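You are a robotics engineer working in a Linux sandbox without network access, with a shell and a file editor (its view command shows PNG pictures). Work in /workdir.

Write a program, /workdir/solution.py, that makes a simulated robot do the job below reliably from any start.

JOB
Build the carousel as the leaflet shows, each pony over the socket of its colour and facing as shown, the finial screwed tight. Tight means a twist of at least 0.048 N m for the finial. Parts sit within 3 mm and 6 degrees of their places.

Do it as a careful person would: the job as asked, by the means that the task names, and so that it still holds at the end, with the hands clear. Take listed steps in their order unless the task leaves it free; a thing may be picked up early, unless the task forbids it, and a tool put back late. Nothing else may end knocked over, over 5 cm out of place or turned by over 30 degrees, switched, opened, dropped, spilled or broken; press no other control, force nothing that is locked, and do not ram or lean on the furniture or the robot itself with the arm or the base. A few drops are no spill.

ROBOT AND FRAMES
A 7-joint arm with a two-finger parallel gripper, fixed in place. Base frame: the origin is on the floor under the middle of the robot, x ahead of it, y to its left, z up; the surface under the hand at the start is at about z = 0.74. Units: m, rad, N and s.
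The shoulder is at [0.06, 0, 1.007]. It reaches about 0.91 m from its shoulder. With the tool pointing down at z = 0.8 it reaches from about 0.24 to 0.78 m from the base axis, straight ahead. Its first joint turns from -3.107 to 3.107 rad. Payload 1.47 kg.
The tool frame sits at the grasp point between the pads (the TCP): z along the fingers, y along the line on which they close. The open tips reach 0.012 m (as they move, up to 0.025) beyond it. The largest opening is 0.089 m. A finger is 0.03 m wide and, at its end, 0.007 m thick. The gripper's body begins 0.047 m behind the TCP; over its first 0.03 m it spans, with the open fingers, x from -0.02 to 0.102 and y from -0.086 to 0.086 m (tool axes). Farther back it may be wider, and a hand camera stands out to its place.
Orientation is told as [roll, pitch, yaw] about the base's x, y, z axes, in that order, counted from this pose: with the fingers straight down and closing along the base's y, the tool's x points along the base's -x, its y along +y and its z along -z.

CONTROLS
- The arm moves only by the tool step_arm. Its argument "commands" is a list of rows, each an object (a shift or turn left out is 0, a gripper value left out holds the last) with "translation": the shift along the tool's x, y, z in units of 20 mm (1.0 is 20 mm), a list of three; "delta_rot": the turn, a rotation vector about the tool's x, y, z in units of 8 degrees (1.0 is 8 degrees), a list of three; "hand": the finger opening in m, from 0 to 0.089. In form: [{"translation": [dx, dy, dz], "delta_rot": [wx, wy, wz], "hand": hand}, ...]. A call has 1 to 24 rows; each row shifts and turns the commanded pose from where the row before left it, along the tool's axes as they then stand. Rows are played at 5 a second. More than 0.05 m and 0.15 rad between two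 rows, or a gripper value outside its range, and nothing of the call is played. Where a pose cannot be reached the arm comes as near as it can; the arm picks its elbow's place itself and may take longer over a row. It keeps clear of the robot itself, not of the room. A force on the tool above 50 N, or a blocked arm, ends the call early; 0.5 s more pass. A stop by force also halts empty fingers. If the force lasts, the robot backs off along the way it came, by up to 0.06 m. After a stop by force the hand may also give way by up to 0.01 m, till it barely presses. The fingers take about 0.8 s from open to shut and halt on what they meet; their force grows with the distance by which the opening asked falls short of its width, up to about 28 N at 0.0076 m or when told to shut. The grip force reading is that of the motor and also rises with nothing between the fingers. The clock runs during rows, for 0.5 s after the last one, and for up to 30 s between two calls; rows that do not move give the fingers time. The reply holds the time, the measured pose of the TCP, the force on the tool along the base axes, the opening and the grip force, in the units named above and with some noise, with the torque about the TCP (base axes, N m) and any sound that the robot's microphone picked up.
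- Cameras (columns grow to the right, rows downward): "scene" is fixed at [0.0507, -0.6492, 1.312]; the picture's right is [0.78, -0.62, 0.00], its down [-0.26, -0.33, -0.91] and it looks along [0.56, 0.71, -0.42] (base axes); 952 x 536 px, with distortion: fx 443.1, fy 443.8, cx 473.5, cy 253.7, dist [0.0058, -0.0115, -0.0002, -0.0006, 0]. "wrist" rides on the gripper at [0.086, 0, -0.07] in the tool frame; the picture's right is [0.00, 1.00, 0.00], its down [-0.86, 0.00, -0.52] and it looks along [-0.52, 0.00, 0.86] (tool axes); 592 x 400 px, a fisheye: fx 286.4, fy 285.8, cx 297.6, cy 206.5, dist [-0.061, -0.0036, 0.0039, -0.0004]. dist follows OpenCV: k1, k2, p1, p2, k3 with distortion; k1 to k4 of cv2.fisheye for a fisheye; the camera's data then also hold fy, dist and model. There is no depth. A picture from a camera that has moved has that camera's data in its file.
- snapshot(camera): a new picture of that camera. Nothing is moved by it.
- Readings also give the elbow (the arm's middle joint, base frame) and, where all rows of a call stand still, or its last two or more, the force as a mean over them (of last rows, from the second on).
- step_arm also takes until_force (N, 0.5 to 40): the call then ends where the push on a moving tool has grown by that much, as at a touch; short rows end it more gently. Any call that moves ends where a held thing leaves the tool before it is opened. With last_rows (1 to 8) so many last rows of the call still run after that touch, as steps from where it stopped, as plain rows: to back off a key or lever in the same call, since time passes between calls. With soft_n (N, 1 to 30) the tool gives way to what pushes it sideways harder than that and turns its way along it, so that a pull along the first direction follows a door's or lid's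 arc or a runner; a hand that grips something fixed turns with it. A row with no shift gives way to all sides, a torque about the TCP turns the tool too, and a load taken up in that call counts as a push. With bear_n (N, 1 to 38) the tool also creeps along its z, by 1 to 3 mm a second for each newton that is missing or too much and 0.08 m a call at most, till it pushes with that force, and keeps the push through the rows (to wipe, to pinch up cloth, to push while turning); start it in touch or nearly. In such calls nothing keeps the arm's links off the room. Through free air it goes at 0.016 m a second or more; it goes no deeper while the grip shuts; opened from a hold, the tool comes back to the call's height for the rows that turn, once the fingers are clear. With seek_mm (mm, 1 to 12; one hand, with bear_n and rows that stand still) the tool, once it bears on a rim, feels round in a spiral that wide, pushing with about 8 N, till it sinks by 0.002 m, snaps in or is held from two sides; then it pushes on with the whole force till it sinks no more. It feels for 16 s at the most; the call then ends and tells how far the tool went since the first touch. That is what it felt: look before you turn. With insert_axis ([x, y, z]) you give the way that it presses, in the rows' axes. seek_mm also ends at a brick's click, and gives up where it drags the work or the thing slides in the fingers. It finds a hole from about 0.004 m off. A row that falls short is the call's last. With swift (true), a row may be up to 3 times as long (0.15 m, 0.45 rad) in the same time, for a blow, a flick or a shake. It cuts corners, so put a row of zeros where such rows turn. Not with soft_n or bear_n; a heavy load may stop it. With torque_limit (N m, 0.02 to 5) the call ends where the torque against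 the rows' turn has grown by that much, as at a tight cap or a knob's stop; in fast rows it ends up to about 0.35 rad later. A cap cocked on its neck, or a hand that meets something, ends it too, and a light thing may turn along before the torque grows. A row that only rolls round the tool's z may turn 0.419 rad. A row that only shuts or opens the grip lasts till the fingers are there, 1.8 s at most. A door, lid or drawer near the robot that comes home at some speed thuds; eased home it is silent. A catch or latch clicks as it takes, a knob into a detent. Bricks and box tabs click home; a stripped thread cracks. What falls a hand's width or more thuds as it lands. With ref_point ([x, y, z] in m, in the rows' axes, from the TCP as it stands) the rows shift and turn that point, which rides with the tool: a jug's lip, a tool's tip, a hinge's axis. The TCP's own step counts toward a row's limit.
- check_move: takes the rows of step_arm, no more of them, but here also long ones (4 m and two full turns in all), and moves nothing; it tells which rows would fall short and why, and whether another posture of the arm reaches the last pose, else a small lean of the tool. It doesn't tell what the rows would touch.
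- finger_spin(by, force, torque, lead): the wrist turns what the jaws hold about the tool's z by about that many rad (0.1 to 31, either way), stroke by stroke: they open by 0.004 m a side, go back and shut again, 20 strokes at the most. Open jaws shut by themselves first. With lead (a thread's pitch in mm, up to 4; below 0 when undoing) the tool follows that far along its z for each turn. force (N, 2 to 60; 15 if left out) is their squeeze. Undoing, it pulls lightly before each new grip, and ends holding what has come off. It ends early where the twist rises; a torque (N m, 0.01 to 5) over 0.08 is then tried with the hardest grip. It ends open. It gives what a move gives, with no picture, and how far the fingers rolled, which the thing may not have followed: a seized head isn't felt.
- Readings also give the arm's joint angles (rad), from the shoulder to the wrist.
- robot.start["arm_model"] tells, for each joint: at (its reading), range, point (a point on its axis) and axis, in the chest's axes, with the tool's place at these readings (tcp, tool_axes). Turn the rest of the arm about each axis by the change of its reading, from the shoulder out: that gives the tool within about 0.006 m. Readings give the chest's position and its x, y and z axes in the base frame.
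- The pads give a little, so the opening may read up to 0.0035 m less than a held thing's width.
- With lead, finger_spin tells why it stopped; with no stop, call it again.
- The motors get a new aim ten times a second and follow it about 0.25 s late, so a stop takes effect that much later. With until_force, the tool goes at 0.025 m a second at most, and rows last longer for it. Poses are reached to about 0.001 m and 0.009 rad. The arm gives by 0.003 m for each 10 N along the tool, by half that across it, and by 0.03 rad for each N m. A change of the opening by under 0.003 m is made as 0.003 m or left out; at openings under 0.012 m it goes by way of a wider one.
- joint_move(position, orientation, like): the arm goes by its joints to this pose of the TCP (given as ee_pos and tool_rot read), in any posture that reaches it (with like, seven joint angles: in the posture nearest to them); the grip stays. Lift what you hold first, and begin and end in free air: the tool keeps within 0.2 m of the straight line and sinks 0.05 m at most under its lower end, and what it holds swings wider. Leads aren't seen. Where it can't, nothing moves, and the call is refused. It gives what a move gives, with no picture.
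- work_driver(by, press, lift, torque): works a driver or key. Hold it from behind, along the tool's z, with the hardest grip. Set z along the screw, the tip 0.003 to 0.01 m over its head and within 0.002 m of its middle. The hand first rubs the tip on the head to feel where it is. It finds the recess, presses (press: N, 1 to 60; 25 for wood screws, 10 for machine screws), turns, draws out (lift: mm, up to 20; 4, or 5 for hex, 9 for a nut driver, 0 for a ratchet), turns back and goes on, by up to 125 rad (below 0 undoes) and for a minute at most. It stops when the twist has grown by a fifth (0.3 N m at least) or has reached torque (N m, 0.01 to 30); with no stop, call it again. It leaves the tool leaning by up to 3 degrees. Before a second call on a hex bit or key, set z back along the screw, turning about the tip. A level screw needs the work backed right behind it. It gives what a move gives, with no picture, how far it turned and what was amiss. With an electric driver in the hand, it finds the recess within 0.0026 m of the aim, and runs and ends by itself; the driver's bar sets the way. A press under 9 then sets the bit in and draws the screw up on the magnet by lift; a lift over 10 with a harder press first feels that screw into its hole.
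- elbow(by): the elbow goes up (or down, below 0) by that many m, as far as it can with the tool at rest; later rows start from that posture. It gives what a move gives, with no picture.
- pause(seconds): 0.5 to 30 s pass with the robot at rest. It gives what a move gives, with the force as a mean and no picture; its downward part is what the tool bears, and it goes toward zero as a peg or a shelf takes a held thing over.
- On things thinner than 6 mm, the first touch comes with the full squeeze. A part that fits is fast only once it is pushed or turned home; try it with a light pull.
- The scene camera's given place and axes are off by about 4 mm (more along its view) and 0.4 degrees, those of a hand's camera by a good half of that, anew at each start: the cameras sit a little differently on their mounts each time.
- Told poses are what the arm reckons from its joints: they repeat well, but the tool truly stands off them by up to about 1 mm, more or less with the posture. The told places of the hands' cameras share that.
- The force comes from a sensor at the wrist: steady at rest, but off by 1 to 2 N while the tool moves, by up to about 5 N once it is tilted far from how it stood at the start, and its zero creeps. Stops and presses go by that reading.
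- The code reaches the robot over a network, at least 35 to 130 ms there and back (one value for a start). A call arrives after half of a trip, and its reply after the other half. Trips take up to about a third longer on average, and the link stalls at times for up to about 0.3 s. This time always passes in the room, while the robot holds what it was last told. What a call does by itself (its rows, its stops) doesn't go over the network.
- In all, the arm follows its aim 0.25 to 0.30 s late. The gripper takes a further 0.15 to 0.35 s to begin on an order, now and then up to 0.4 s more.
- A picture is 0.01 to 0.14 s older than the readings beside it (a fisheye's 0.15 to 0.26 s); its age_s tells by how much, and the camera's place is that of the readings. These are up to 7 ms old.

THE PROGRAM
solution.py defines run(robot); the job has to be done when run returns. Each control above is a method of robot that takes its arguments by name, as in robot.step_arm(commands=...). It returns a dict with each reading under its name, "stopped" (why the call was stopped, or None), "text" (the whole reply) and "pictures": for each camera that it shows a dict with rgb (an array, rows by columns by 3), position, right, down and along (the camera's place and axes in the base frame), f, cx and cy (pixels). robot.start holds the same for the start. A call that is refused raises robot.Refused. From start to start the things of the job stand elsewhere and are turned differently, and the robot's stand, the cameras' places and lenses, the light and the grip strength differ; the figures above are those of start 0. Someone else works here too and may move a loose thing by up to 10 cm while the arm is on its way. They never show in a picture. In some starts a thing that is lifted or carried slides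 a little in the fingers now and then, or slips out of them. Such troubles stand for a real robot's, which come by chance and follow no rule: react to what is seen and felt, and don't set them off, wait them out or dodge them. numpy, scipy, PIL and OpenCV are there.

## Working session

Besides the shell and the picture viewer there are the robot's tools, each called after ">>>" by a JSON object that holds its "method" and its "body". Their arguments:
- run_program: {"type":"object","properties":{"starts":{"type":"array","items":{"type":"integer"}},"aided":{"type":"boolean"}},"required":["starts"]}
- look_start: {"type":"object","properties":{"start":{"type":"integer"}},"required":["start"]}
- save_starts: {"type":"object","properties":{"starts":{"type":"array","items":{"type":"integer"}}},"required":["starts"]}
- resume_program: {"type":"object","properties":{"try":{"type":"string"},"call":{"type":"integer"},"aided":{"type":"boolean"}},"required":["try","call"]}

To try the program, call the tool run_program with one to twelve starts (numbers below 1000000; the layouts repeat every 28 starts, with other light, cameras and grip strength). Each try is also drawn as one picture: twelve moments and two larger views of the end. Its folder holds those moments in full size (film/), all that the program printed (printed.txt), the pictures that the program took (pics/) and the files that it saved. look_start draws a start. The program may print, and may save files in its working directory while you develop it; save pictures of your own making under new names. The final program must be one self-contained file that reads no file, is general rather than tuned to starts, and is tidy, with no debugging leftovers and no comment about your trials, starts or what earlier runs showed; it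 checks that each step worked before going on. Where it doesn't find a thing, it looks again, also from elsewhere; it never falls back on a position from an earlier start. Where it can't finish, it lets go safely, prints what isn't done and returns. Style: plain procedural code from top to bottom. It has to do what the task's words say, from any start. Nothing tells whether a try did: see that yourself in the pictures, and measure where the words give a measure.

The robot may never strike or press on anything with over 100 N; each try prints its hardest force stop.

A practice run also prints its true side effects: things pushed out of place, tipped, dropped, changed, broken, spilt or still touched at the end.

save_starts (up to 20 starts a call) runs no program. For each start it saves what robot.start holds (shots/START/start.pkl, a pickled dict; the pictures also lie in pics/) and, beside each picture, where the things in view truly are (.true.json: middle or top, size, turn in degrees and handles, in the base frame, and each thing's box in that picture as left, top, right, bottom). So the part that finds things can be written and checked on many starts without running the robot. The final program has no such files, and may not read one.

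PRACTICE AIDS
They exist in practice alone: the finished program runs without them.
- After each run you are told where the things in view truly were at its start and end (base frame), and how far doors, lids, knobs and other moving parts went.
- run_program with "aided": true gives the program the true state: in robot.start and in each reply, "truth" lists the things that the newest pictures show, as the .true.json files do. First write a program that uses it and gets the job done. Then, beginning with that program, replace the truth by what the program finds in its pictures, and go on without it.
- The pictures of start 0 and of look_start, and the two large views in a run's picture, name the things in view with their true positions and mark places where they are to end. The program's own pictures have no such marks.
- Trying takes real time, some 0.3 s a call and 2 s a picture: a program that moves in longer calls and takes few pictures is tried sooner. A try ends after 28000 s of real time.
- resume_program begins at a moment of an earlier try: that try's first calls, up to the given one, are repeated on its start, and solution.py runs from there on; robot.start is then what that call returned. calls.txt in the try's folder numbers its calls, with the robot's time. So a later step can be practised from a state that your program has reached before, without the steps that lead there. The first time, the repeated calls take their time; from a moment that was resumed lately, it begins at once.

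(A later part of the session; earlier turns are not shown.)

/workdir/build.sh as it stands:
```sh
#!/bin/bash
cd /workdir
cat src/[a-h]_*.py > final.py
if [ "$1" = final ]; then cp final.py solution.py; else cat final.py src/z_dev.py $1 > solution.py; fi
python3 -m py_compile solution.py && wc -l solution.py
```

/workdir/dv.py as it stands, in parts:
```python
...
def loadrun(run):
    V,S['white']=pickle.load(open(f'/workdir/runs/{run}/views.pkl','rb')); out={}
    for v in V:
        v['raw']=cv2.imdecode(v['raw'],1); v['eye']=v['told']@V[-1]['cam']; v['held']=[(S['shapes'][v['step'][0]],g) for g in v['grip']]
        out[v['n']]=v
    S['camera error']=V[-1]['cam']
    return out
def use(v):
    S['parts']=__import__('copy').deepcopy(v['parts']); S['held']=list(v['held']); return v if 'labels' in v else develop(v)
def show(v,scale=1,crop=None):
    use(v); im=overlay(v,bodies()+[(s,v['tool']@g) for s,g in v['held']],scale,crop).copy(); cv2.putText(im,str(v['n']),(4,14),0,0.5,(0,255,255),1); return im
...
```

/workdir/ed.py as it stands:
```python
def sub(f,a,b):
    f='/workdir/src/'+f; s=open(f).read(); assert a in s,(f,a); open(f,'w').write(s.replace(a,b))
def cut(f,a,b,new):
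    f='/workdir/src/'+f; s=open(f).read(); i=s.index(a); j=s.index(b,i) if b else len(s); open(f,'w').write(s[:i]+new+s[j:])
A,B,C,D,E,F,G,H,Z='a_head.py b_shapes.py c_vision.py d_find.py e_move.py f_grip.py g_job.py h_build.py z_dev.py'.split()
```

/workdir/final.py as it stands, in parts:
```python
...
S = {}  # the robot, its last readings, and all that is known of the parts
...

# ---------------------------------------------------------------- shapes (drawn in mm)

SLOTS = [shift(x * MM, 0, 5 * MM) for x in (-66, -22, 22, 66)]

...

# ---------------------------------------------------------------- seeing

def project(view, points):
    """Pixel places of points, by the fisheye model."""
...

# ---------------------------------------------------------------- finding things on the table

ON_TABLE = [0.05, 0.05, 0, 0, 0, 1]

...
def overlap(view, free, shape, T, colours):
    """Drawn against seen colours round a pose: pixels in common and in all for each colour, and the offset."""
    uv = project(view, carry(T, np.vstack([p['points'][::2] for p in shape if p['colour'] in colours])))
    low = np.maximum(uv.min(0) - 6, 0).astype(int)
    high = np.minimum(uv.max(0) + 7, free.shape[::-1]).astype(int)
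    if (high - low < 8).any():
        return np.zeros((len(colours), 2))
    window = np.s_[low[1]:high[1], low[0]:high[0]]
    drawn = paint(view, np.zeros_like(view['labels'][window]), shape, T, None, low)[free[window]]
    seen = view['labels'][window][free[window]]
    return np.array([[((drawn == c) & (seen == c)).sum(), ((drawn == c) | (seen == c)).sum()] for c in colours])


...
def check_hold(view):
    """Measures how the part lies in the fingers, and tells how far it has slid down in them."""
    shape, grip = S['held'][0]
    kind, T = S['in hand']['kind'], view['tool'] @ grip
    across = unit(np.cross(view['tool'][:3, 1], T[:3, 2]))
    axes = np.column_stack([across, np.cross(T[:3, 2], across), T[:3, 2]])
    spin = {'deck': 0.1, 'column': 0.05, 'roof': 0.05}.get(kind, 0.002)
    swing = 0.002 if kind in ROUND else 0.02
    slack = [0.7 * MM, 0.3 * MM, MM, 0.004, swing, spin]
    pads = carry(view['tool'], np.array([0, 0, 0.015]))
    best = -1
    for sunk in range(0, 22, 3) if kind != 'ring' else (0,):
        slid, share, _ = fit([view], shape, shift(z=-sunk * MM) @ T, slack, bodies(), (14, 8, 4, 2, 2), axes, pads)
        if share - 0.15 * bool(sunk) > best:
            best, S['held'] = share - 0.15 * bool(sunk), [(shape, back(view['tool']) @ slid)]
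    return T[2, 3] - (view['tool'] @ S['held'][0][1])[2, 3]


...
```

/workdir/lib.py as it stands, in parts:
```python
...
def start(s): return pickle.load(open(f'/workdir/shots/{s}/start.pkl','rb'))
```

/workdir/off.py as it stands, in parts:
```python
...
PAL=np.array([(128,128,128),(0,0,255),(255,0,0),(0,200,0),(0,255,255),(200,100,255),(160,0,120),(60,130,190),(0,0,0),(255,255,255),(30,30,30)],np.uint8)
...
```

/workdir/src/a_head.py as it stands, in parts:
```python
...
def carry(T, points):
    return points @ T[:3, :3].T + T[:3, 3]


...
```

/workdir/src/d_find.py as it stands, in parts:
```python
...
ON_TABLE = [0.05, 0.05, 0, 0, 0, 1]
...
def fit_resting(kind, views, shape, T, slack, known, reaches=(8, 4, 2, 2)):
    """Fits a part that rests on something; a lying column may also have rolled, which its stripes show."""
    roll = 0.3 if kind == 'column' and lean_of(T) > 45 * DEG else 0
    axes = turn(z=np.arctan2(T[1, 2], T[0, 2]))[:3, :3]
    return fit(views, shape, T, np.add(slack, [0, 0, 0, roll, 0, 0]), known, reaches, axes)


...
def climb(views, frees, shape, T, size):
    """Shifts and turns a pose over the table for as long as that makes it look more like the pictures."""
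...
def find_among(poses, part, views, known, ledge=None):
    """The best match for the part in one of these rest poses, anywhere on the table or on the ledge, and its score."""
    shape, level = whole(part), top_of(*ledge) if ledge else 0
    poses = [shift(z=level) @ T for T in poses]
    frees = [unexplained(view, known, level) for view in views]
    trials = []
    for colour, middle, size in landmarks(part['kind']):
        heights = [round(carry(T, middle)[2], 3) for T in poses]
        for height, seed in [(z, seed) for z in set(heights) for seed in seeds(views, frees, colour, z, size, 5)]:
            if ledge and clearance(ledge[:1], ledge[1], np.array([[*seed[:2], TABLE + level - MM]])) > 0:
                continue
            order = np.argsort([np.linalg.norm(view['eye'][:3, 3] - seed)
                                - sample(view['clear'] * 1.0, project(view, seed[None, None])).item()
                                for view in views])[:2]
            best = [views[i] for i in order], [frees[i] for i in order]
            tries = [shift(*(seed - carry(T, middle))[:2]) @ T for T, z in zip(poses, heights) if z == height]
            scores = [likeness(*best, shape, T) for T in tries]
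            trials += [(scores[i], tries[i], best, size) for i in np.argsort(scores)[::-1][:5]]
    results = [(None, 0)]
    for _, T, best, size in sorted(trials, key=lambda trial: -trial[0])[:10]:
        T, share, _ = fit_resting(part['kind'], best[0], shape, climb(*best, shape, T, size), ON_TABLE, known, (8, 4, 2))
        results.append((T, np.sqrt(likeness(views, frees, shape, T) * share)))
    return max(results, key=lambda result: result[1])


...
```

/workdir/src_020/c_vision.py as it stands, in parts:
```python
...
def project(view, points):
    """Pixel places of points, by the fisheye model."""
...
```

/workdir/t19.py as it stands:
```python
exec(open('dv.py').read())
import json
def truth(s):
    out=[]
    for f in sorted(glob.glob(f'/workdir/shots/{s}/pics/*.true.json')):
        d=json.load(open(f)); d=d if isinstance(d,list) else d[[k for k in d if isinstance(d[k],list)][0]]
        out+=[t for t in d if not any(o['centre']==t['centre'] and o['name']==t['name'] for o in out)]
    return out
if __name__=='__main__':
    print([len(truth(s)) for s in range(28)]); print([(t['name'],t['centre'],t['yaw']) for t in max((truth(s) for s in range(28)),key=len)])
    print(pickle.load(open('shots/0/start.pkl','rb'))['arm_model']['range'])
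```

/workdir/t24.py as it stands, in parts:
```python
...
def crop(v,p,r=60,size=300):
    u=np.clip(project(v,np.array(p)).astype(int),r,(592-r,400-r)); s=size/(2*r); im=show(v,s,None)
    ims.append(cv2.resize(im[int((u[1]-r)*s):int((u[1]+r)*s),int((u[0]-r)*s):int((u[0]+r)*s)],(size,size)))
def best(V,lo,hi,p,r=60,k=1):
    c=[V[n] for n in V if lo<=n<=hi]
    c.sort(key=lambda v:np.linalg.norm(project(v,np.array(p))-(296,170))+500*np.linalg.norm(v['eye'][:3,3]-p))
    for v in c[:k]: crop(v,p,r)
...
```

```bash
cd /workdir && python3 - <<'E'
exec(open('ed.py').read())
sub(D,"        T, share, _ = fit_resting(part['kind'], best[0], shape, climb(*best, shape, T, size), ON_TABLE, known, (8, 4, 2))","        T = climb(*best, shape, T, size)\n        T, share, _ = fit_resting(part['kind'], best[0], shape, T, ON_TABLE, known, (8, 4, 2))")
E
grep -H -B1 "has slid" runs/0[12]*/log.txt | grep hold | cut -c1-170; grep -H -A7 "STEP long" runs/016*/log.txt | grep hold | cut -c1-170
```

```text
runs/015_start22/log.txt-  #970 hold 0.08/0.71 70 d (8.4 -0.5 14.4) (0.1 0.0 -0.0) w 17.7 err(-0.5 0.6 -0.1) tilt 0/0.1
runs/016_start0/log.txt-  #108 hold 0.51/0.51 350 d (5.5 0.4 4.3) (4.7 -1.5 5.8) w 30.4 err(0.4 0.3 -0.0) tilt 1/1.6
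runs/019_start26/log.txt-  #401 hold 0.61/0.80 42 d (-6.0 -0.1 6.7) (0.0 0.0 -0.0) w 17.8 err(1.1 -2.9 -9.1) tilt 177/0.2
runs/019_start27/log.txt-  #341 hold 0.64/0.84 40 d (-6.8 -0.0 12.6) (0.0 0.0 0.0) w 17.6 err(-0.8 4.4 -13.9) tilt 0/0.2
runs/020_start29/log.txt-  #472 hold 0.26/0.65 58 d (-3.1 0.0 5.3) (-0.0 -0.0 -0.0) w 18.8 err(-2.3 -1.7 -5.7) tilt 0/0.1
runs/020_start31/log.txt-  #298 hold 0.43/0.62 55 d (-2.9 0.2 4.9) (-0.0 -0.0 -0.0) w 18.7 err(-2.2 -1.0 -5.1) tilt 0/0.1
runs/016_start0/log.txt-  #303 hold 0.70/0.72 78 d (0.5 0.3 0.4) (-0.0 -0.0 0.0) w 17.5 err(0.5 -0.1 -0.5) tilt 0/0.2
runs/016_start0/log.txt-  #371 hold 0.83/0.84 58 d (-0.0 0.0 0.1) (-0.0 -0.0 -0.0) w 18.7 err(1.7 -1.2 0.1) tilt 0/0.1
runs/016_start10/log.txt-  #259 hold 0.49/0.55 75 d (0.3 0.5 0.4) (-0.0 -0.0 0.0) w 18.5 err(-0.1 -0.2 -0.8) tilt 0/0.1
runs/016_start10/log.txt-  #329 hold 0.51/0.66 50 d (-0.4 -0.0 1.4) (0.0 -0.0 -0.0) w 18.5 err(1.0 -0.3 -1.8) tilt 0/0.2
runs/016_start22/log.txt-  #279 hold 0.86/0.86 56 d (0.2 -0.2 0.3) (0.0 0.0 0.0) w 18.7 err(-0.7 -0.2 -0.9) tilt 0/0.1
runs/016_start22/log.txt-  #347 hold 0.53/0.65 54 d (-0.3 -0.1 0.6) (0.0 -0.0 -0.0) w 18.7 err(-1.0 0.2 -0.2) tilt 0/0.2
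runs/016_start6/log.txt-  #304 hold 0.70/0.74 82 d (0.2 0.2 -0.1) (-0.0 -0.0 0.0) w 18.8 err(0.3 1.4 -0.6) tilt 0/0.0
runs/016_start6/log.txt-  #372 hold 0.63/0.67 46 d (0.0 0.2 -0.6) (-0.0 0.0 -0.0) w 17.6 err(-0.8 1.4 0.6) tilt 0/0.1
runs/016_start7/log.txt-  #260 hold 0.55/0.55 32 d (0.7 -0.3 -0.4) (-0.0 0.0 -0.0) w 18.9 err(0.5 -1.5 1.0) tilt 0/0.2
runs/016_start7/log.txt-  #330 hold 0.53/0.53 41 d (0.4 0.2 -0.5) (0.0 -0.0 0.0) w 18.9 err(0.7 0.3 1.1) tilt 0/0.2
runs/016_start8/log.txt-  #242 hold 0.75/0.75 55 d (0.6 0.1 0.5) (-0.0 0.0 0.0) w 18.7 err(0.5 -1.6 -0.3) tilt 0/0.2
runs/016_start8/log.txt-  #309 hold 0.42/0.58 54 d (-1.0 0.2 2.4) (-0.0 -0.0 -0.0) w 18.7 err(0.5 -0.3 -2.4) tilt 0/0.1
```

```bash
cd /workdir && cat > t31.py <<'E'
exec(open('dv.py').read())
ims=[]
for run,n in [('020_start29',472),('020_start31',298),('019_start26',401),('019_start27',341),('016_start8',309)]:
    V=loadrun(run); v=use(V[n]); shape,grip=v['held'][0]; T=v['tool']@grip
    uv=project(v,carry(T,np.array([0,0,0.014]))).astype(int); crop=(uv[0]-40,uv[1]-40,uv[0]+40,uv[1]+40)
    a=show(v,4,crop); lab=cv2.resize(PAL[v['labels']][crop[1]:crop[3],crop[0]:crop[2]],None,fx=4,fy=4,interpolation=cv2.INTER_NEAREST)
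    ims.append(np.vstack([a,lab]))
cv2.imwrite('v/a.png',np.hstack(ims))
E
python3 t31.py
```

```text
(no output)
```

View /workdir/v/a.png

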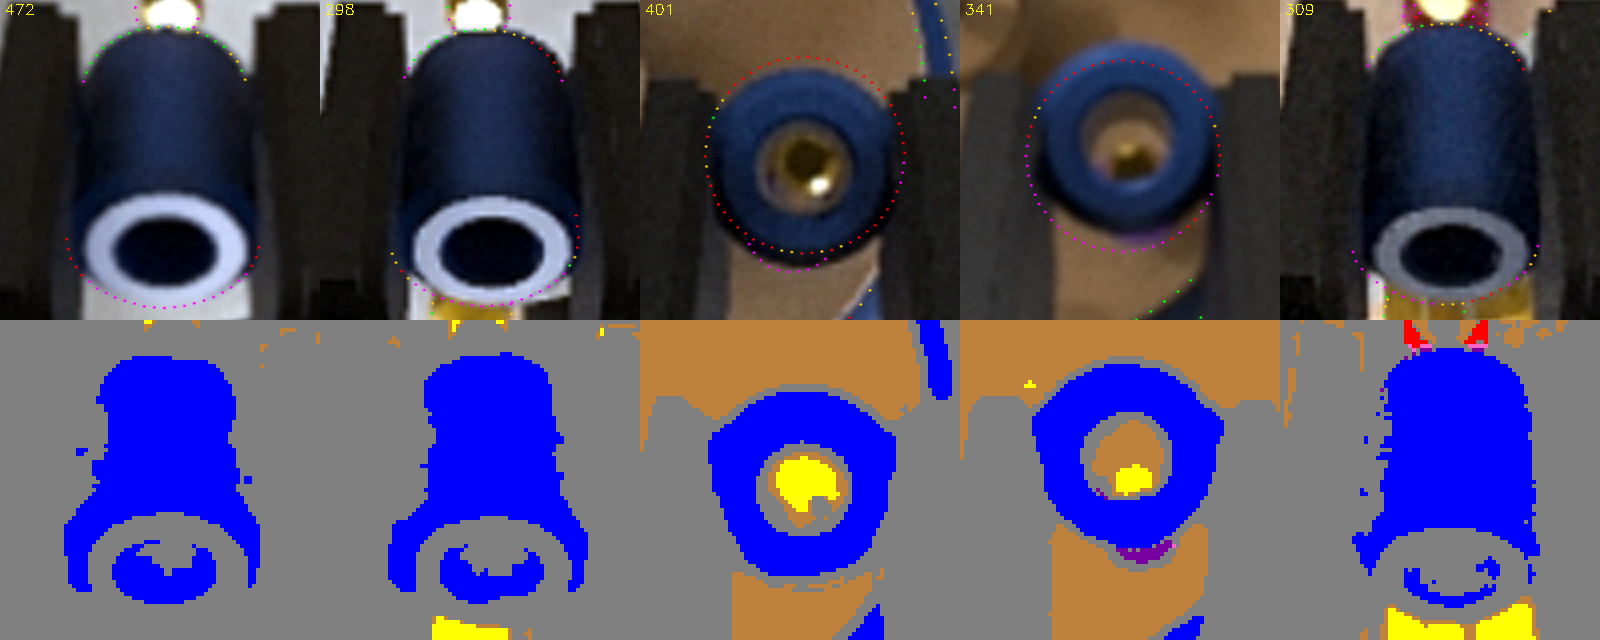

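```bash
cd /workdir && python3 - <<'E'
exec(open('ed.py').read())
sub(H,"""    best = -1
    for sunk""","""    doubt = 0.45 if kind.endswith('bead') else 0.15  # glare on a bead's top looks much like a slide
    best = -1
    for sunk""")
sub(H,"""        if share - 0.15 * bool(sunk) > best:
            best, S['held'] = share - 0.15 * bool(sunk), [""","""        if share - doubt * bool(sunk) > best:
            best, S['held'] = share - doubt * bool(sunk), [""")
sub(C,"\n# ---------------------------------------------------------------- seeing","\n\n# ---------------------------------------------------------------- seeing")
sub(D,"\n# ---------------------------------------------------------------- finding","\n\n# ---------------------------------------------------------------- finding")
sub(B,"\n# ---------------------------------------------------------------- shapes","\n\n# ---------------------------------------------------------------- shapes")
sub(D,"pixels in common and in all for each colour, and the offset.","the pixels in common and in all, for each colour.")
E
./build.sh final; awk 'length>120' final.py; grep -n -B3 -A2 "^# -----" final.py | cut -c1-90 | head -80; python3 -m pyflakes final.py 2>&1 | head; cat t20.py | head -30
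```

```text
1603 solution.py
73-S = {}  # the robot, its last readings, and all that is known of the parts
74-
75-
76:# ---------------------------------------------------------------- poses
77-
78-def frame(R=None, p=(0, 0, 0)):
--
124-    return turn(z=yaw) @ turn(y=-tilt) @ np.diag([1.0, -1, -1, 1])
125-
126-
127:# ---------------------------------------------------------------- shapes (drawn in mm
128-
129-SLOTS = [shift(x * MM, 0, 5 * MM) for x in (-66, -22, 22, 66)]
--
264-
265-
266-
267:# ---------------------------------------------------------------- seeing
268-
269-def project(view, points):
--
490-            view['eye'] = view['told'] @ S['camera error']
491-
492-
493:# ---------------------------------------------------------------- finding things on t
494-
495-ON_TABLE = [0.05, 0.05, 0, 0, 0, 1]
--
660-               key=lambda result: result[1])
661-
662-
663:# ---------------------------------------------------------------- moving
664-
665-def about(axis, angles):
--
843-    return develop(view) if 'white' in S else view
844-
845-
846:# ---------------------------------------------------------------- choosing a grip
847-
848-def family(kind):
--
991-    return best[1]
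992-
993-
994:# ---------------------------------------------------------------- looking round
995-
996-def parts_of(kind):
--
1156-    search(views, True)
1157-
1158-
1159:# ---------------------------------------------------------------- handling
1160-
1161-def grasp(part, plan):
--
1352-            put_down(seats[i])
1353-
1354-
1355:# ---------------------------------------------------------------- assembling
1356-
1357-def mounted(kind, socket):
python3.13: No module named pyflakes
exec(open('dv.py').read())
from t19 import truth
class Refused(Exception): pass
class Fake: Refused=Refused
NOTE=[]
def follow(poses,step=0.04,**o):
    S['aim']=S['tool']=poses[-1]; st=inverse([poses[-1]])[1][0]
    if st>1.3: NOTE.append('strain %.1f %s'%(st,LAST))
    return True
def settle(T): return True
def look(): return {'clear':None}
def measure(*a,**k): return True
def shown(*a): return 1
def check_hold(v): return 0
def measure_pole(pole,seat,views): pole['pose']=seat; return 1
def set_fingers(o): S['opening']=o if o else W[0]-MM
def screw_down(seat): S['held']=[]; follow([shift(z=RISE)@S['aim']])
def straighten(s): pass
_cl=carry_low
def carry_low():
    a=S["aim"]; _cl(); NOTE.append("%.0f"%(1000*np.linalg.norm(S["aim"][:2,3]-a[:2,3])))
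W=[0]; _grasp=grasp
def grasp(part,plan): W[0]=plan['width']; _grasp(part,plan)
_stage=stage
def stage(part,*a): NOTE.append('st '+part['kind'][:7]); return _stage(part,*a)
def confirm(part,kind,socket):
    base=S['base']; side=yaw_of(S['tool']) if socket is None else yaw_of(base['pose'])+socket*90*DEG
    part['pose']=seat_of(kind,socket)[0]
    look_at(carry(part['pose'],shape_of(part)[0]['centre']),0.22,side,(-10,5,20))
    if kind=='deck': base.update(kind='base',pose=part['pose']@shift(z=-ON_ROD['deck']*MM)); part['pose']=None
```

```bash
cd /workdir && python3 - <<'E'
s=open('src/b_shapes.py').read().rstrip('\n')+'\n'; open('src/b_shapes.py','w').write(s)
E
./build.sh final; python3 - <<'E'
import re,ast
s=open('/workdir/final.py').read()
print('triple blanks',[s[:m.start()].count('\n') for m in re.finditer(r'\n\n\n\n',s)])
t=ast.parse(s)
names=[n.name for n in t.body if isinstance(n,ast.FunctionDef)]+[x.id for n in t.body if isinstance(n,ast.Assign) for tt in n.targets for x in ast.walk(tt) if isinstance(x,ast.Name)]
used=[n.id for n in ast.walk(t) if isinstance(n,ast.Name) and isinstance(n.ctx,ast.Load)]
print('unused',[n for n in names if n not in used])
import builtins
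defined=set(names)|set(dir(builtins))|{a.asname or a.name for n in t.body if isinstance(n,(ast.Import,ast.ImportFrom)) for a in n.names}
for f in t.body:
    if isinstance(f,ast.FunctionDef):
        loc={n.id for n in ast.walk(f) if isinstance(n,ast.Name) and isinstance(n.ctx,ast.Store)}|{a.arg for n in ast.walk(f) if isinstance(n,ast.arguments) for a in n.args+n.kwonlyargs+[x for x in (n.vararg,n.kwarg) if x]}|{n.name for n in ast.walk(f) if isinstance(n,(ast.FunctionDef,ast.ExceptHandler))}
        u={n.id for n in ast.walk(f) if isinstance(n,ast.Name) and isinstance(n.ctx,ast.Load)}-loc-defined
        if u: print(f.name,'undefined',u)
E
(timeout 560 python3 t20.py 0 > /tmp/d0.txt 2>&1 &) ; timeout 560 python3 t20.py 1 > /tmp/d1.txt 2>&1; sleep 5; cut -c1-200 /tmp/d0.txt /tmp/d1.txt | head -40
```

```text
1602 solution.py
triple blanks []
unused []
0 83s 0 | 60 | 0 | 0 | 30 | 75 | 45 | 135 | 105 | 105 | st purple  | 90 | st pink po | 0 | 0 | 75 | 75 | 0 | 0
2 69s 0 | 0 | 0 | 0 | 45 | 75 | 75 | 0 | 195 | 165 | 75 | 0 | 0 | 210 | 150 | 135 | 0
4 71s 0 | 0 | 0 | 0 | 0 | 45 | 0 | 120 | 0 | 165 | 0 | 105 | 0 | 165 | 195 | 0 | 0
6 60s 30 | 0 | 0 | 30 | 75 | 120 | 90 | 120 | 180 | 0 | 0 | st pink po | 0 | 45 | 0 | 150 | 570 | 120
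8 66s 0 | 0 | 0 | 0 | 30 | 75 | 0 | 165 | 0 | 0 | 165 | st pink po | 0 | 165 | 30 | 225 | 0 | 0
10 70s 135 | 0 | 0 | 0 | 30 | 45 | 30 | 195 | 195 | 30 | 90 | 105 | 0 | 135 | 240 | 75 | 0
12 64s 0 | 0 | 0 | 0 | 60 | 105 | 240 | 0 | 105 | 0 | 75 | st pink po | 90 | 120 | 0 | 195 | 285 | 0
14 66s 0 | 0 | 0 | 0 | 0 | 60 | 0 | 195 | 0 | 0 | 0 | st pink po | 0 | 75 | 0 | 60 | 495 | 90
1 76s 0 | 0 | 45 | 60 | 90 | 105 | 0 | 60 | 165 | 210 | 255 | 30 | 0 | 105 | 165 | 0 | 0
3 68s 0 | 0 | 0 | 0 | 45 | 90 | 0 | 120 | 0 | 60 | 0 | 105 | 0 | st yellow  | 90 | 195 | 525 | 0
5 67s 30 | 0 | 0 | 0 | 0 | 0 | 0 | 195 | 165 | 45 | 0 | 0 | 135 | st yellow  | 0 | 210 | 555 | 105
7 66s 45 | 0 | 0 | 0 | 0 | 45 | 180 | 165 | 210 | 0 | 0 | 0 | st green p | 165 | st yellow  | 105 | 0 | 540 | 0
9 75s 75 | 45 | 0 | 0 | 0 | 0 | 90 | 0 | 0 | 0 | 0 | st pink po | 0 | 105 | st yellow  | 0 | 0 | 0 | 30
11 71s 0 | 0 | 0 | 0 | 45 | 90 | 30 | 0 | 105 | 30 | 180 | st pink po | 120 | 75 | st yellow  | 90 | 255 | 615 | 30
13 71s 0 | 0 | 0 | 0 | 0 | 60 | 0 | 30 | 195 | 0 | st purple  | 0 | 0 | 120 | 90 | 90 | 300 | 0
```

```bash
cd /workdir && pkill -f t20.py; ./build.sh final && cmp final.py solution.py && grep -c -E "truth|pickle|open\(|DEV" solution.py; awk 'length>120' solution.py | wc -l; md5sum solution.py; cp solution.py final_021.py
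```

```text
1602 solution.py
0
0
66f2ff7c4bdbd18b5f1c21b9d9a92a5b  solution.py
```

>>> {"method": "run_program", "body": {"starts": [100,103,106,109,112,115,118,121,124,127]}}

```text
start 100: the program ran to its end; ended at 1539 s after 759 calls; force stops 0; side effects: none; picture: runs/021_start100/film.png
truly, at the start (base frame, m): carousel foot middle [0.332, 0.431, 0.84], turned -46.0 degrees; bearing ring middle [0.018, 0.437, 0.744], turned -105.0 degrees; carousel deck middle [0.149, 0.583, 0.757], turned -17.0 degrees; carousel pole middle [0.427, 0.331, 0.797], turned -34.0 degrees; short bead middle [0.591, 0.295, 0.746], turned -152.0 degrees; wooden pony middle [0.531, 0.116, 0.768], turned 170.0 degrees; carousel pole middle [0.463, 0.306, 0.797], turned -34.0 degrees; long bead middle [0.461, 0.55, 0.754], turned -14.0 degrees; wooden pony middle [0.115, 0.37, 0.768], turned 176.0 degrees; carousel pole middle [0.5, 0.282, 0.797], turned -34.0 degrees; short bead middle [0.41, 0.535, 0.746], turned -108.0 degrees; wooden pony middle [0.411, 0.17, 0.768], turned -88.0 degrees; carousel pole middle [0.536, 0.257, 0.797], turned -34.0 degrees; long bead middle [0.341, 0.593, 0.754], turned -116.0 degrees; wooden pony middle [0.408, 0.059, 0.768], turned 122.0 degrees; striped column middle [0.175, 0.763, 0.781], turned -133.0 degrees
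truly, at the end (base frame, m): carousel foot middle [0.331, 0.433, 0.84], turned -51.0 degrees; carousel deck middle [0.331, 0.433, 0.783], turned -86.0 degrees; wooden pony middle [0.324, 0.489, 0.813], turned -177.0 degrees; striped canopy middle [0.331, 0.433, 0.908], turned -85.0 degrees; finial middle [0.331, 0.433, 0.948], turned 139.0 degrees; pole stand middle [0.481, 0.293, 0.752], turned -34.0 degrees; leaflet middle [0.538, 0.679, 0.873], turned -44.0 degrees
column: it slipped from the fingers
The carousel is built and the finial is tight.

start 103: the program ran to its end; ended at 1401 s after 667 calls; force stops 0; side effects: none; picture: runs/021_start103/film.png
truly, at the start (base frame, m): carousel foot middle [0.411, 0.388, 0.84], turned -123.0 degrees; bearing ring middle [0.238, 0.493, 0.744], turned -25.0 degrees; carousel deck middle [0.362, 0.671, 0.757], turned 3.0 degrees; carousel pole middle [0.634, 0.367, 0.797], turned -55.0 degrees; short bead middle [0.427, 0.207, 0.746], turned -136.0 degrees; wooden pony middle [0.607, 0.2, 0.768], turned 156.0 degrees; carousel pole middle [0.66, 0.331, 0.797], turned -55.0 degrees; long bead middle [0.576, 0.489, 0.754], turned 136.0 degrees; wooden pony middle [0.563, 0.113, 0.768], turned -7.0 degrees; carousel pole middle [0.685, 0.295, 0.797], turned -55.0 degrees; short bead middle [0.527, 0.307, 0.746], turned 84.0 degrees; wooden pony middle [0.348, 0.232, 0.768], turned -86.0 degrees; carousel pole middle [0.71, 0.259, 0.797], turned -55.0 degrees; long bead middle [0.469, 0.246, 0.754], turned 6.0 degrees; wooden pony middle [0.466, 0.126, 0.768], turned -162.0 degrees; striped column middle [0.15, 0.754, 0.781], turned 175.0 degrees
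truly, at the end (base frame, m): carousel foot middle [0.411, 0.389, 0.84], turned -133.0 degrees; carousel deck middle [0.411, 0.389, 0.783], turned 63.0 degrees; carousel pole middle [0.386, 0.339, 0.827], turned 4.0 degrees; short bead middle [0.386, 0.34, 0.793], turned 127.0 degrees; wooden pony middle [0.434, 0.441, 0.813], turned 153.0 degrees; long bead middle [0.461, 0.365, 0.801], turned -76.0 degrees; wooden pony middle [0.359, 0.413, 0.829], turned -118.0 degrees; short bead middle [0.437, 0.44, 0.793], turned 64.0 degrees; wooden pony middle [0.388, 0.339, 0.813], turned -27.0 degrees; carousel pole middle [0.461, 0.364, 0.827], turned 29.0 degrees; long bead middle [0.361, 0.415, 0.801], turned -176.0 degrees; wooden pony middle [0.462, 0.368, 0.829], turned 63.0 degrees; striped column middle [0.411, 0.389, 0.841], turned 71.0 degrees; striped canopy middle [0.411, 0.389, 0.908], turned -57.0 degrees; finial middle [0.411, 0.389, 0.948], turned 111.0 degrees; pole stand middle [0.672, 0.313, 0.752], turned -55.0 degrees
The carousel is built and the finial is tight.

start 106: the program ran to its end; ended at 1741 s after 842 calls; force stops 0; side effects: none; picture: runs/021_start106/film.png
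truly, at the start (base frame, m): carousel foot middle [0.417, 0.072, 0.84], turned -177.0 degrees; bearing ring middle [0.421, -0.135, 0.744], turned 119.0 degrees; carousel deck middle [0.609, 0.313, 0.757], turned -175.0 degrees; carousel pole middle [0.642, -0.126, 0.797], turned -93.0 degrees; short bead middle [0.377, -0.259, 0.746], turned 86.0 degrees; wooden pony middle [0.539, -0.103, 0.768], turned -106.0 degrees; carousel pole middle [0.64, -0.17, 0.797], turned -93.0 degrees; long bead middle [0.693, -0.076, 0.754], turned -43.0 degrees; wooden pony middle [0.5, -0.257, 0.768], turned -61.0 degrees; carousel pole middle [0.637, -0.214, 0.797], turned -93.0 degrees; short bead middle [0.584, -0.08, 0.746], turned 87.0 degrees; wooden pony middle [0.641, 0.147, 0.768], turned 164.0 degrees; carousel pole middle [0.635, -0.257, 0.797], turned -93.0 degrees; long bead middle [0.552, 0.01, 0.754], turned 33.0 degrees; wooden pony middle [0.539, -0.381, 0.768], turned 147.0 degrees; striped column middle [0.66, 0.439, 0.781], turned 148.0 degrees
truly, at the end (base frame, m): carousel foot middle [0.414, 0.072, 0.84], turned -177.0 degrees; carousel deck middle [0.414, 0.072, 0.783], turned 54.0 degrees; carousel pole middle [0.382, 0.026, 0.827], turned 156.0 degrees; long bead middle [0.46, 0.04, 0.801], turned -14.0 degrees; wooden pony middle [0.366, 0.102, 0.829], turned -126.0 degrees; short bead middle [0.382, 0.026, 0.793], turned 17.0 degrees; wooden pony middle [0.385, 0.024, 0.813], turned -35.0 degrees; carousel pole middle [0.46, 0.04, 0.827], turned -47.0 degrees; wooden pony middle [0.463, 0.042, 0.829], turned 54.0 degrees; striped column middle [0.414, 0.072, 0.841], turned 51.0 degrees; striped canopy middle [0.414, 0.072, 0.908], turned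 2.0 degrees; finial middle [0.414, 0.072, 0.948], turned 68.0 degrees
long bead: it is not where it was
long bead: it is not where it was
green pony: it slipped from the fingers
The carousel is built and the finial is tight.

start 109: the program ran to its end; ended at 1531 s after 747 calls; force stops 0; side effects: none; picture: runs/021_start109/film.png
truly, at the start (base frame, m): carousel foot middle [0.447, 0.11, 0.84], turned 89.0 degrees; bearing ring middle [0.294, 0.181, 0.744], turned -161.0 degrees; carousel deck middle [0.555, 0.317, 0.757], turned -84.0 degrees; carousel pole middle [0.534, -0.067, 0.797], turned -79.0 degrees; short bead middle [0.328, -0.163, 0.746], turned 93.0 degrees; wooden pony middle [0.326, -0.054, 0.768], turned 99.0 degrees; carousel pole middle [0.542, -0.11, 0.797], turned -79.0 degrees; long bead middle [0.401, -0.272, 0.754], turned 32.0 degrees; wooden pony middle [0.407, -0.207, 0.768], turned 155.0 degrees; carousel pole middle [0.551, -0.153, 0.797], turned -79.0 degrees; short bead middle [0.643, 0.081, 0.746], turned -76.0 degrees; wooden pony middle [0.658, -0.17, 0.768], turned -155.0 degrees; carousel pole middle [0.56, -0.196, 0.797], turned -79.0 degrees; long bead middle [0.461, -0.098, 0.754], turned -69.0 degrees; wooden pony middle [0.615, -0.29, 0.768], turned -76.0 degrees; striped column middle [0.712, 0.398, 0.781], turned 94.0 degrees
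truly, at the end (base frame, m): carousel foot middle [0.446, 0.108, 0.84], turned 89.0 degrees; carousel deck middle [0.446, 0.108, 0.783], turned 58.0 degrees; carousel pole middle [0.493, 0.078, 0.827], turned -47.0 degrees; short bead middle [0.416, 0.061, 0.793], turned 42.0 degrees; long bead middle [0.399, 0.138, 0.801], turned 140.0 degrees; wooden pony middle [0.397, 0.136, 0.829], turned -123.0 degrees; wooden pony middle [0.419, 0.059, 0.813], turned -32.0 degrees; carousel pole middle [0.416, 0.061, 0.827], turned 12.0 degrees; wooden pony middle [0.495, 0.08, 0.829], turned 57.0 degrees; striped column middle [0.446, 0.108, 0.841], turned 178.0 degrees; striped canopy middle [0.446, 0.108, 0.908], turned -130.0 degrees; finial middle [0.446, 0.108, 0.948], turned -27.0 degrees; pole stand middle [0.546, -0.132, 0.752], turned -79.0 degrees; leaflet middle [0.816, 0.091, 0.873], turned -90.0 degrees
pole: it is not where it was
long bead: it slipped from the fingers
The carousel is built and the finial is tight.

start 112: the program ran to its end; ended at 1432 s after 717 calls; force stops 0; side effects: none; picture: runs/021_start112/film.png
truly, at the start (base frame, m): carousel foot middle [0.475, -0.046, 0.84], turned 177.0 degrees; bearing ring middle [0.643, 0.067, 0.744], turned 26.0 degrees; carousel deck middle [0.656, 0.293, 0.757], turned 166.0 degrees; carousel pole middle [0.582, -0.204, 0.797], turned -97.0 degrees; short bead middle [0.467, -0.373, 0.746], turned 71.0 degrees; wooden pony middle [0.324, -0.283, 0.768], turned 97.0 degrees; carousel pole middle [0.577, -0.247, 0.797], turned -97.0 degrees; long bead middle [0.644, -0.204, 0.754], turned -9.0 degrees; wooden pony middle [0.616, -0.084, 0.768], turned -61.0 degrees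; carousel pole middle [0.571, -0.291, 0.797], turned -97.0 degrees; short bead middle [0.395, -0.327, 0.746], turned 172.0 degrees; wooden pony middle [0.297, -0.126, 0.768], turned 118.0 degrees; carousel pole middle [0.566, -0.335, 0.797], turned -97.0 degrees; long bead middle [0.271, -0.273, 0.754], turned -180.0 degrees; wooden pony middle [0.707, -0.388, 0.768], turned 44.0 degrees; striped column middle [0.512, 0.252, 0.781], turned -144.0 degrees
truly, at the end (base frame, m): carousel foot middle [0.475, -0.044, 0.84], turned 169.0 degrees; carousel deck middle [0.475, -0.045, 0.783], turned 12.0 degrees; carousel pole middle [0.422, -0.057, 0.827], turned -79.0 degrees; wooden pony middle [0.53, -0.032, 0.813], turned 101.0 degrees; long bead middle [0.464, 0.01, 0.801], turned -44.0 degrees; short bead middle [0.421, -0.057, 0.793], turned -123.0 degrees; wooden pony middle [0.422, -0.06, 0.813], turned -78.0 degrees; carousel pole middle [0.488, -0.099, 0.827], turned -89.0 degrees; long bead middle [0.487, -0.099, 0.801], turned -86.0 degrees; wooden pony middle [0.491, -0.099, 0.829], turned 12.0 degrees; striped column middle [0.475, -0.044, 0.841], turned 95.0 degrees; striped canopy middle [0.475, -0.045, 0.908], turned 165.0 degrees; finial middle [0.475, -0.044, 0.948], turned -32.0 degrees; leaflet middle [0.808, -0.068, 0.873], turned -85.0 degrees; pole stand middle [0.575, -0.268, 0.752], turned -97.0 degrees
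The carousel is built and the finial is tight.

start 115: the program ran to its end; ended at 1551 s after 747 calls; force stops 0; side effects: none; picture: runs/021_start115/film.png
truly, at the start (base frame, m): carousel foot middle [0.469, 0.335, 0.84], turned -49.0 degrees; bearing ring middle [0.32, 0.4, 0.744], turned -174.0 degrees; carousel deck middle [0.394, 0.572, 0.757], turned -35.0 degrees; carousel pole middle [0.629, 0.229, 0.797], turned -32.0 degrees; short bead middle [0.809, 0.22, 0.746], turned -136.0 degrees; wooden pony middle [0.871, 0.133, 0.768], turned 101.0 degrees; carousel pole middle [0.666, 0.205, 0.797], turned -32.0 degrees; long bead middle [0.618, 0.294, 0.754], turned -121.0 degrees; wooden pony middle [0.759, 0.061, 0.768], turned 172.0 degrees; carousel pole middle [0.703, 0.182, 0.797], turned -32.0 degrees; short bead middle [0.708, 0.367, 0.746], turned -79.0 degrees; wooden pony middle [0.574, 0.038, 0.768], turned 51.0 degrees; carousel pole middle [0.74, 0.158, 0.797], turned -32.0 degrees; long bead middle [0.562, 0.154, 0.754], turned -75.0 degrees; wooden pony middle [0.378, 0.203, 0.768], turned -105.0 degrees; striped column middle [0.205, 0.666, 0.781], turned -162.0 degrees
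truly, at the end (base frame, m): carousel foot middle [0.465, 0.338, 0.84], turned -56.0 degrees; carousel deck middle [0.465, 0.338, 0.783], turned -105.0 degrees; wooden pony middle [0.453, 0.283, 0.813], turned -16.0 degrees; wooden pony middle [0.519, 0.328, 0.829], turned 74.0 degrees; carousel pole middle [0.45, 0.284, 0.827], turned 42.0 degrees; wooden pony middle [0.476, 0.394, 0.813], turned 164.0 degrees; wooden pony middle [0.41, 0.349, 0.829], turned -104.0 degrees; striped column middle [0.466, 0.338, 0.841], turned 137.0 degrees; striped canopy middle [0.466, 0.338, 0.908], turned -105.0 degrees; finial middle [0.465, 0.338, 0.948], turned -177.0 degrees; pole stand middle [0.685, 0.193, 0.752], turned -32.0 degrees; leaflet middle [0.78, 0.513, 0.873], turned -47.0 degrees
short bead: it slipped from the fingers
The carousel is built and the finial is tight.

start 118: the program ran to its end; ended at 1465 s after 715 calls; force stops 0; side effects: none; picture: runs/021_start118/film.png
truly, at the start (base frame, m): carousel foot middle [0.393, 0.385, 0.84], turned -50.0 degrees; bearing ring middle [0.177, 0.324, 0.744], turned -138.0 degrees; carousel deck middle [0.289, 0.629, 0.757], turned -132.0 degrees; carousel pole middle [0.598, 0.294, 0.797], turned -49.0 degrees; short bead middle [0.531, 0.106, 0.746], turned -34.0 degrees; wooden pony middle [0.511, 0.213, 0.768], turned 106.0 degrees; carousel pole middle [0.627, 0.261, 0.797], turned -49.0 degrees; long bead middle [0.446, 0.112, 0.754], turned -117.0 degrees; wooden pony middle [0.153, 0.478, 0.768], turned 118.0 degrees; carousel pole middle [0.656, 0.228, 0.797], turned -49.0 degrees; short bead middle [0.445, 0.586, 0.746], turned -60.0 degrees; wooden pony middle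 [0.398, 0.186, 0.768], turned 92.0 degrees; carousel pole middle [0.685, 0.194, 0.797], turned -49.0 degrees; long bead middle [0.73, 0.234, 0.754], turned -129.0 degrees; wooden pony middle [0.329, 0.257, 0.768], turned -43.0 degrees; striped column middle [0.169, 0.785, 0.781], turned -130.0 degrees
truly, at the end (base frame, m): carousel foot middle [0.391, 0.384, 0.84], turned -61.0 degrees; carousel deck middle [0.391, 0.384, 0.783], turned -107.0 degrees; wooden pony middle [0.377, 0.33, 0.813], turned -15.0 degrees; long bead middle [0.338, 0.4, 0.801], turned -46.0 degrees; wooden pony middle [0.405, 0.439, 0.813], turned 162.0 degrees; carousel pole middle [0.337, 0.399, 0.827], turned -31.0 degrees; wooden pony middle [0.336, 0.396, 0.829], turned -107.0 degrees; striped canopy middle [0.391, 0.384, 0.908], turned -17.0 degrees; finial middle [0.391, 0.384, 0.948], turned -57.0 degrees; leaflet middle [0.544, 0.69, 0.873], turned -39.0 degrees; pole stand middle [0.642, 0.244, 0.752], turned -49.0 degrees
deck: it slipped from the fingers
The carousel is built and the finial is tight.

start 121: the program ran to its end; ended at 1391 s after 670 calls; force stops 0; side effects: none; picture: runs/021_start121/film.png
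truly, at the start (base frame, m): carousel foot middle [0.437, 0.382, 0.84], turned 140.0 degrees; bearing ring middle [0.171, 0.44, 0.744], turned -17.0 degrees; carousel deck middle [0.29, 0.718, 0.757], turned 161.0 degrees; carousel pole middle [0.582, 0.436, 0.797], turned -45.0 degrees; short bead middle [0.473, 0.188, 0.746], turned 7.0 degrees; wooden pony middle [0.669, 0.516, 0.768], turned 26.0 degrees; carousel pole middle [0.614, 0.405, 0.797], turned -45.0 degrees; long bead middle [0.754, 0.446, 0.754], turned 113.0 degrees; wooden pony middle [0.677, 0.194, 0.768], turned -81.0 degrees; carousel pole middle [0.645, 0.374, 0.797], turned -45.0 degrees; short bead middle [0.402, 0.61, 0.746], turned 169.0 degrees; wooden pony middle [0.551, 0.582, 0.768], turned 38.0 degrees; carousel pole middle [0.676, 0.343, 0.797], turned -45.0 degrees; long bead middle [0.496, 0.264, 0.754], turned 174.0 degrees; wooden pony middle [0.365, 0.254, 0.768], turned 134.0 degrees; striped column middle [0.416, 0.546, 0.781], turned 150.0 degrees
truly, at the end (base frame, m): carousel foot middle [0.437, 0.381, 0.84], turned 140.0 degrees; carousel deck middle [0.437, 0.382, 0.783], turned 81.0 degrees; wooden pony middle [0.444, 0.438, 0.813], turned 170.0 degrees; wooden pony middle [0.382, 0.389, 0.829], turned -100.0 degrees; carousel pole middle [0.446, 0.437, 0.827], turned -158.0 degrees; long bead middle [0.382, 0.391, 0.801], turned 2.0 degrees; striped canopy middle [0.437, 0.382, 0.908], turned -129.0 degrees; finial middle [0.437, 0.381, 0.948], turned -160.0 degrees; pole stand middle [0.629, 0.389, 0.752], turned -45.0 degrees
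The carousel is built and the finial is tight.

start 124: the program ran to its end; ended at 1458 s after 675 calls; force stops 0; side effects: none; picture: runs/021_start124/film.png
truly, at the start (base frame, m): carousel foot middle [0.51, 0.1, 0.84], turned -90.0 degrees; bearing ring middle [0.366, 0.251, 0.744], turned -108.0 degrees; carousel deck middle [0.572, 0.294, 0.757], turned -173.0 degrees; carousel pole middle [0.622, -0.081, 0.797], turned -88.0 degrees; short bead middle [0.657, -0.036, 0.746], turned -92.0 degrees; wooden pony middle [0.649, 0.156, 0.768], turned 118.0 degrees; carousel pole middle [0.623, -0.125, 0.797], turned -88.0 degrees; long bead middle [0.398, -0.326, 0.754], turned 84.0 degrees; wooden pony middle [0.359, -0.193, 0.768], turned -45.0 degrees; carousel pole middle [0.625, -0.169, 0.797], turned -88.0 degrees; short bead middle [0.362, 0.164, 0.746], turned -88.0 degrees; wooden pony middle [0.363, -0.026, 0.768], turned -148.0 degrees; carousel pole middle [0.626, -0.213, 0.797], turned -88.0 degrees; long bead middle [0.564, -0.187, 0.754], turned 49.0 degrees; wooden pony middle [0.459, -0.169, 0.768], turned 175.0 degrees; striped column middle [0.742, 0.44, 0.781], turned 131.0 degrees
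truly, at the end (base frame, m): carousel foot middle [0.509, 0.101, 0.84], turned -90.0 degrees; carousel deck middle [0.509, 0.101, 0.783], turned 41.0 degrees; carousel pole middle [0.467, 0.064, 0.827], turned -52.0 degrees; wooden pony middle [0.55, 0.139, 0.813], turned 131.0 degrees; long bead middle [0.546, 0.058, 0.801], turned 133.0 degrees; wooden pony middle [0.47, 0.141, 0.829], turned -140.0 degrees; short bead middle [0.466, 0.065, 0.793], turned 174.0 degrees; wooden pony middle [0.469, 0.062, 0.813], turned -51.0 degrees; carousel pole middle [0.545, 0.058, 0.827], turned -64.0 degrees; long bead middle [0.472, 0.143, 0.801], turned 60.0 degrees; wooden pony middle [0.547, 0.06, 0.829], turned 41.0 degrees; striped column middle [0.509, 0.101, 0.841], turned -4.0 degrees; striped canopy middle [0.508, 0.101, 0.908], turned -147.0 degrees; finial middle [0.509, 0.101, 0.948], turned -152.0 degrees; leaflet middle [0.852, 0.016, 0.873], turned -85.0 degrees; pole stand middle [0.622, -0.147, 0.752], turned -88.0 degrees
The carousel is built and the finial is tight.

start 127: the program ran to its end; ended at 1457 s after 711 calls; force stops 0; side effects: none; picture: runs/021_start127/film.png
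truly, at the start (base frame, m): carousel foot middle [0.559, 0.054, 0.84], turned -86.0 degrees; bearing ring middle [0.74, 0.183, 0.744], turned -21.0 degrees; carousel deck middle [0.599, 0.27, 0.757], turned -88.0 degrees; carousel pole middle [0.658, -0.077, 0.797], turned -92.0 degrees; short bead middle [0.75, 0.076, 0.746], turned 171.0 degrees; wooden pony middle [0.418, -0.141, 0.768], turned -140.0 degrees; carousel pole middle [0.656, -0.121, 0.797], turned -92.0 degrees; long bead middle [0.393, 0.166, 0.754], turned 98.0 degrees; wooden pony middle [0.495, -0.177, 0.768], turned 126.0 degrees; carousel pole middle [0.655, -0.165, 0.797], turned -92.0 degrees; short bead middle [0.698, 0.037, 0.746], turned 168.0 degrees; wooden pony middle [0.754, 0.009, 0.768], turned 66.0 degrees; carousel pole middle [0.653, -0.209, 0.797], turned -92.0 degrees; long bead middle [0.687, -0.313, 0.754], turned -121.0 degrees; wooden pony middle [0.742, -0.202, 0.768], turned 56.0 degrees; striped column middle [0.574, 0.388, 0.781], turned 65.0 degrees
truly, at the end (base frame, m): carousel foot middle [0.559, 0.055, 0.84], turned -86.0 degrees; carousel deck middle [0.559, 0.055, 0.783], turned 46.0 degrees; wooden pony middle [0.595, 0.099, 0.813], turned 135.0 degrees; carousel pole middle [0.519, 0.095, 0.827], turned -58.0 degrees; long bead middle [0.518, 0.095, 0.801], turned 129.0 degrees; wooden pony middle [0.516, 0.093, 0.829], turned -134.0 degrees; carousel pole middle [0.597, 0.096, 0.827], turned -12.0 degrees; striped column middle [0.559, 0.055, 0.841], turned 23.0 degrees; striped canopy middle [0.559, 0.055, 0.908], turned -74.0 degrees; finial middle [0.559, 0.055, 0.948], turned 4.0 degrees; pole stand middle [0.655, -0.142, 0.752], turned -92.0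 degrees; leaflet middle [0.914, 0.111, 0.873], turned -85.0 degrees
The carousel is built and the finial is tight.
```

```bash
cd /workdir && md5sum solution.py && ls runs/021_start100 runs/021_start100/film && tail -12 runs/021_start100/calls.txt | cut -c1-260 && python3 -c "
from PIL import Image
print(Image.open('runs/021_start100/film.png').size)
import glob
for f in sorted(glob.glob('runs/021_start100/film/*'))[-4:]:
    try: print(f,Image.open(f).size)
    except Exception as e: print(f)
"; ls runs/021_start100/pics | tail -4
```

```text
66f2ff7c4bdbd18b5f1c21b9d9a92a5b  solution.py
runs/021_start100:
calls.txt
film
film.png
pics
printed.txt
solution.py

runs/021_start100/film:
00_0s.png
01_55s.png
02_92s.png
03_152s.png
04_239s.png
05_369s.png
06_509s.png
07_700s.png
08_864s.png
09_1073s.png
10_1259s.png
11_1539s.png
748 1472.2 s step_arm
749 1501.5 s finger_spin
750 1502.2 s step_arm
751 1518.0 s finger_spin
752 1520.0 s step_arm
753 1532.1 s finger_spin
754 1532.9 s step_arm
755 1534.1 s step_arm
756 1536.2 s step_arm
757 1537.5 s joint_move
758 1538.6 s pause
759 1538.7 s snapshot
(1280, 1000)
runs/021_start100/film/08_864s.png (640, 400)
runs/021_start100/film/09_1073s.png (640, 400)
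runs/021_start100/film/10_1259s.png (640, 400)
runs/021_start100/film/11_1539s.png (640, 400)
797_wrist.json
797_wrist.png
823_wrist.json
823_wrist.png
```

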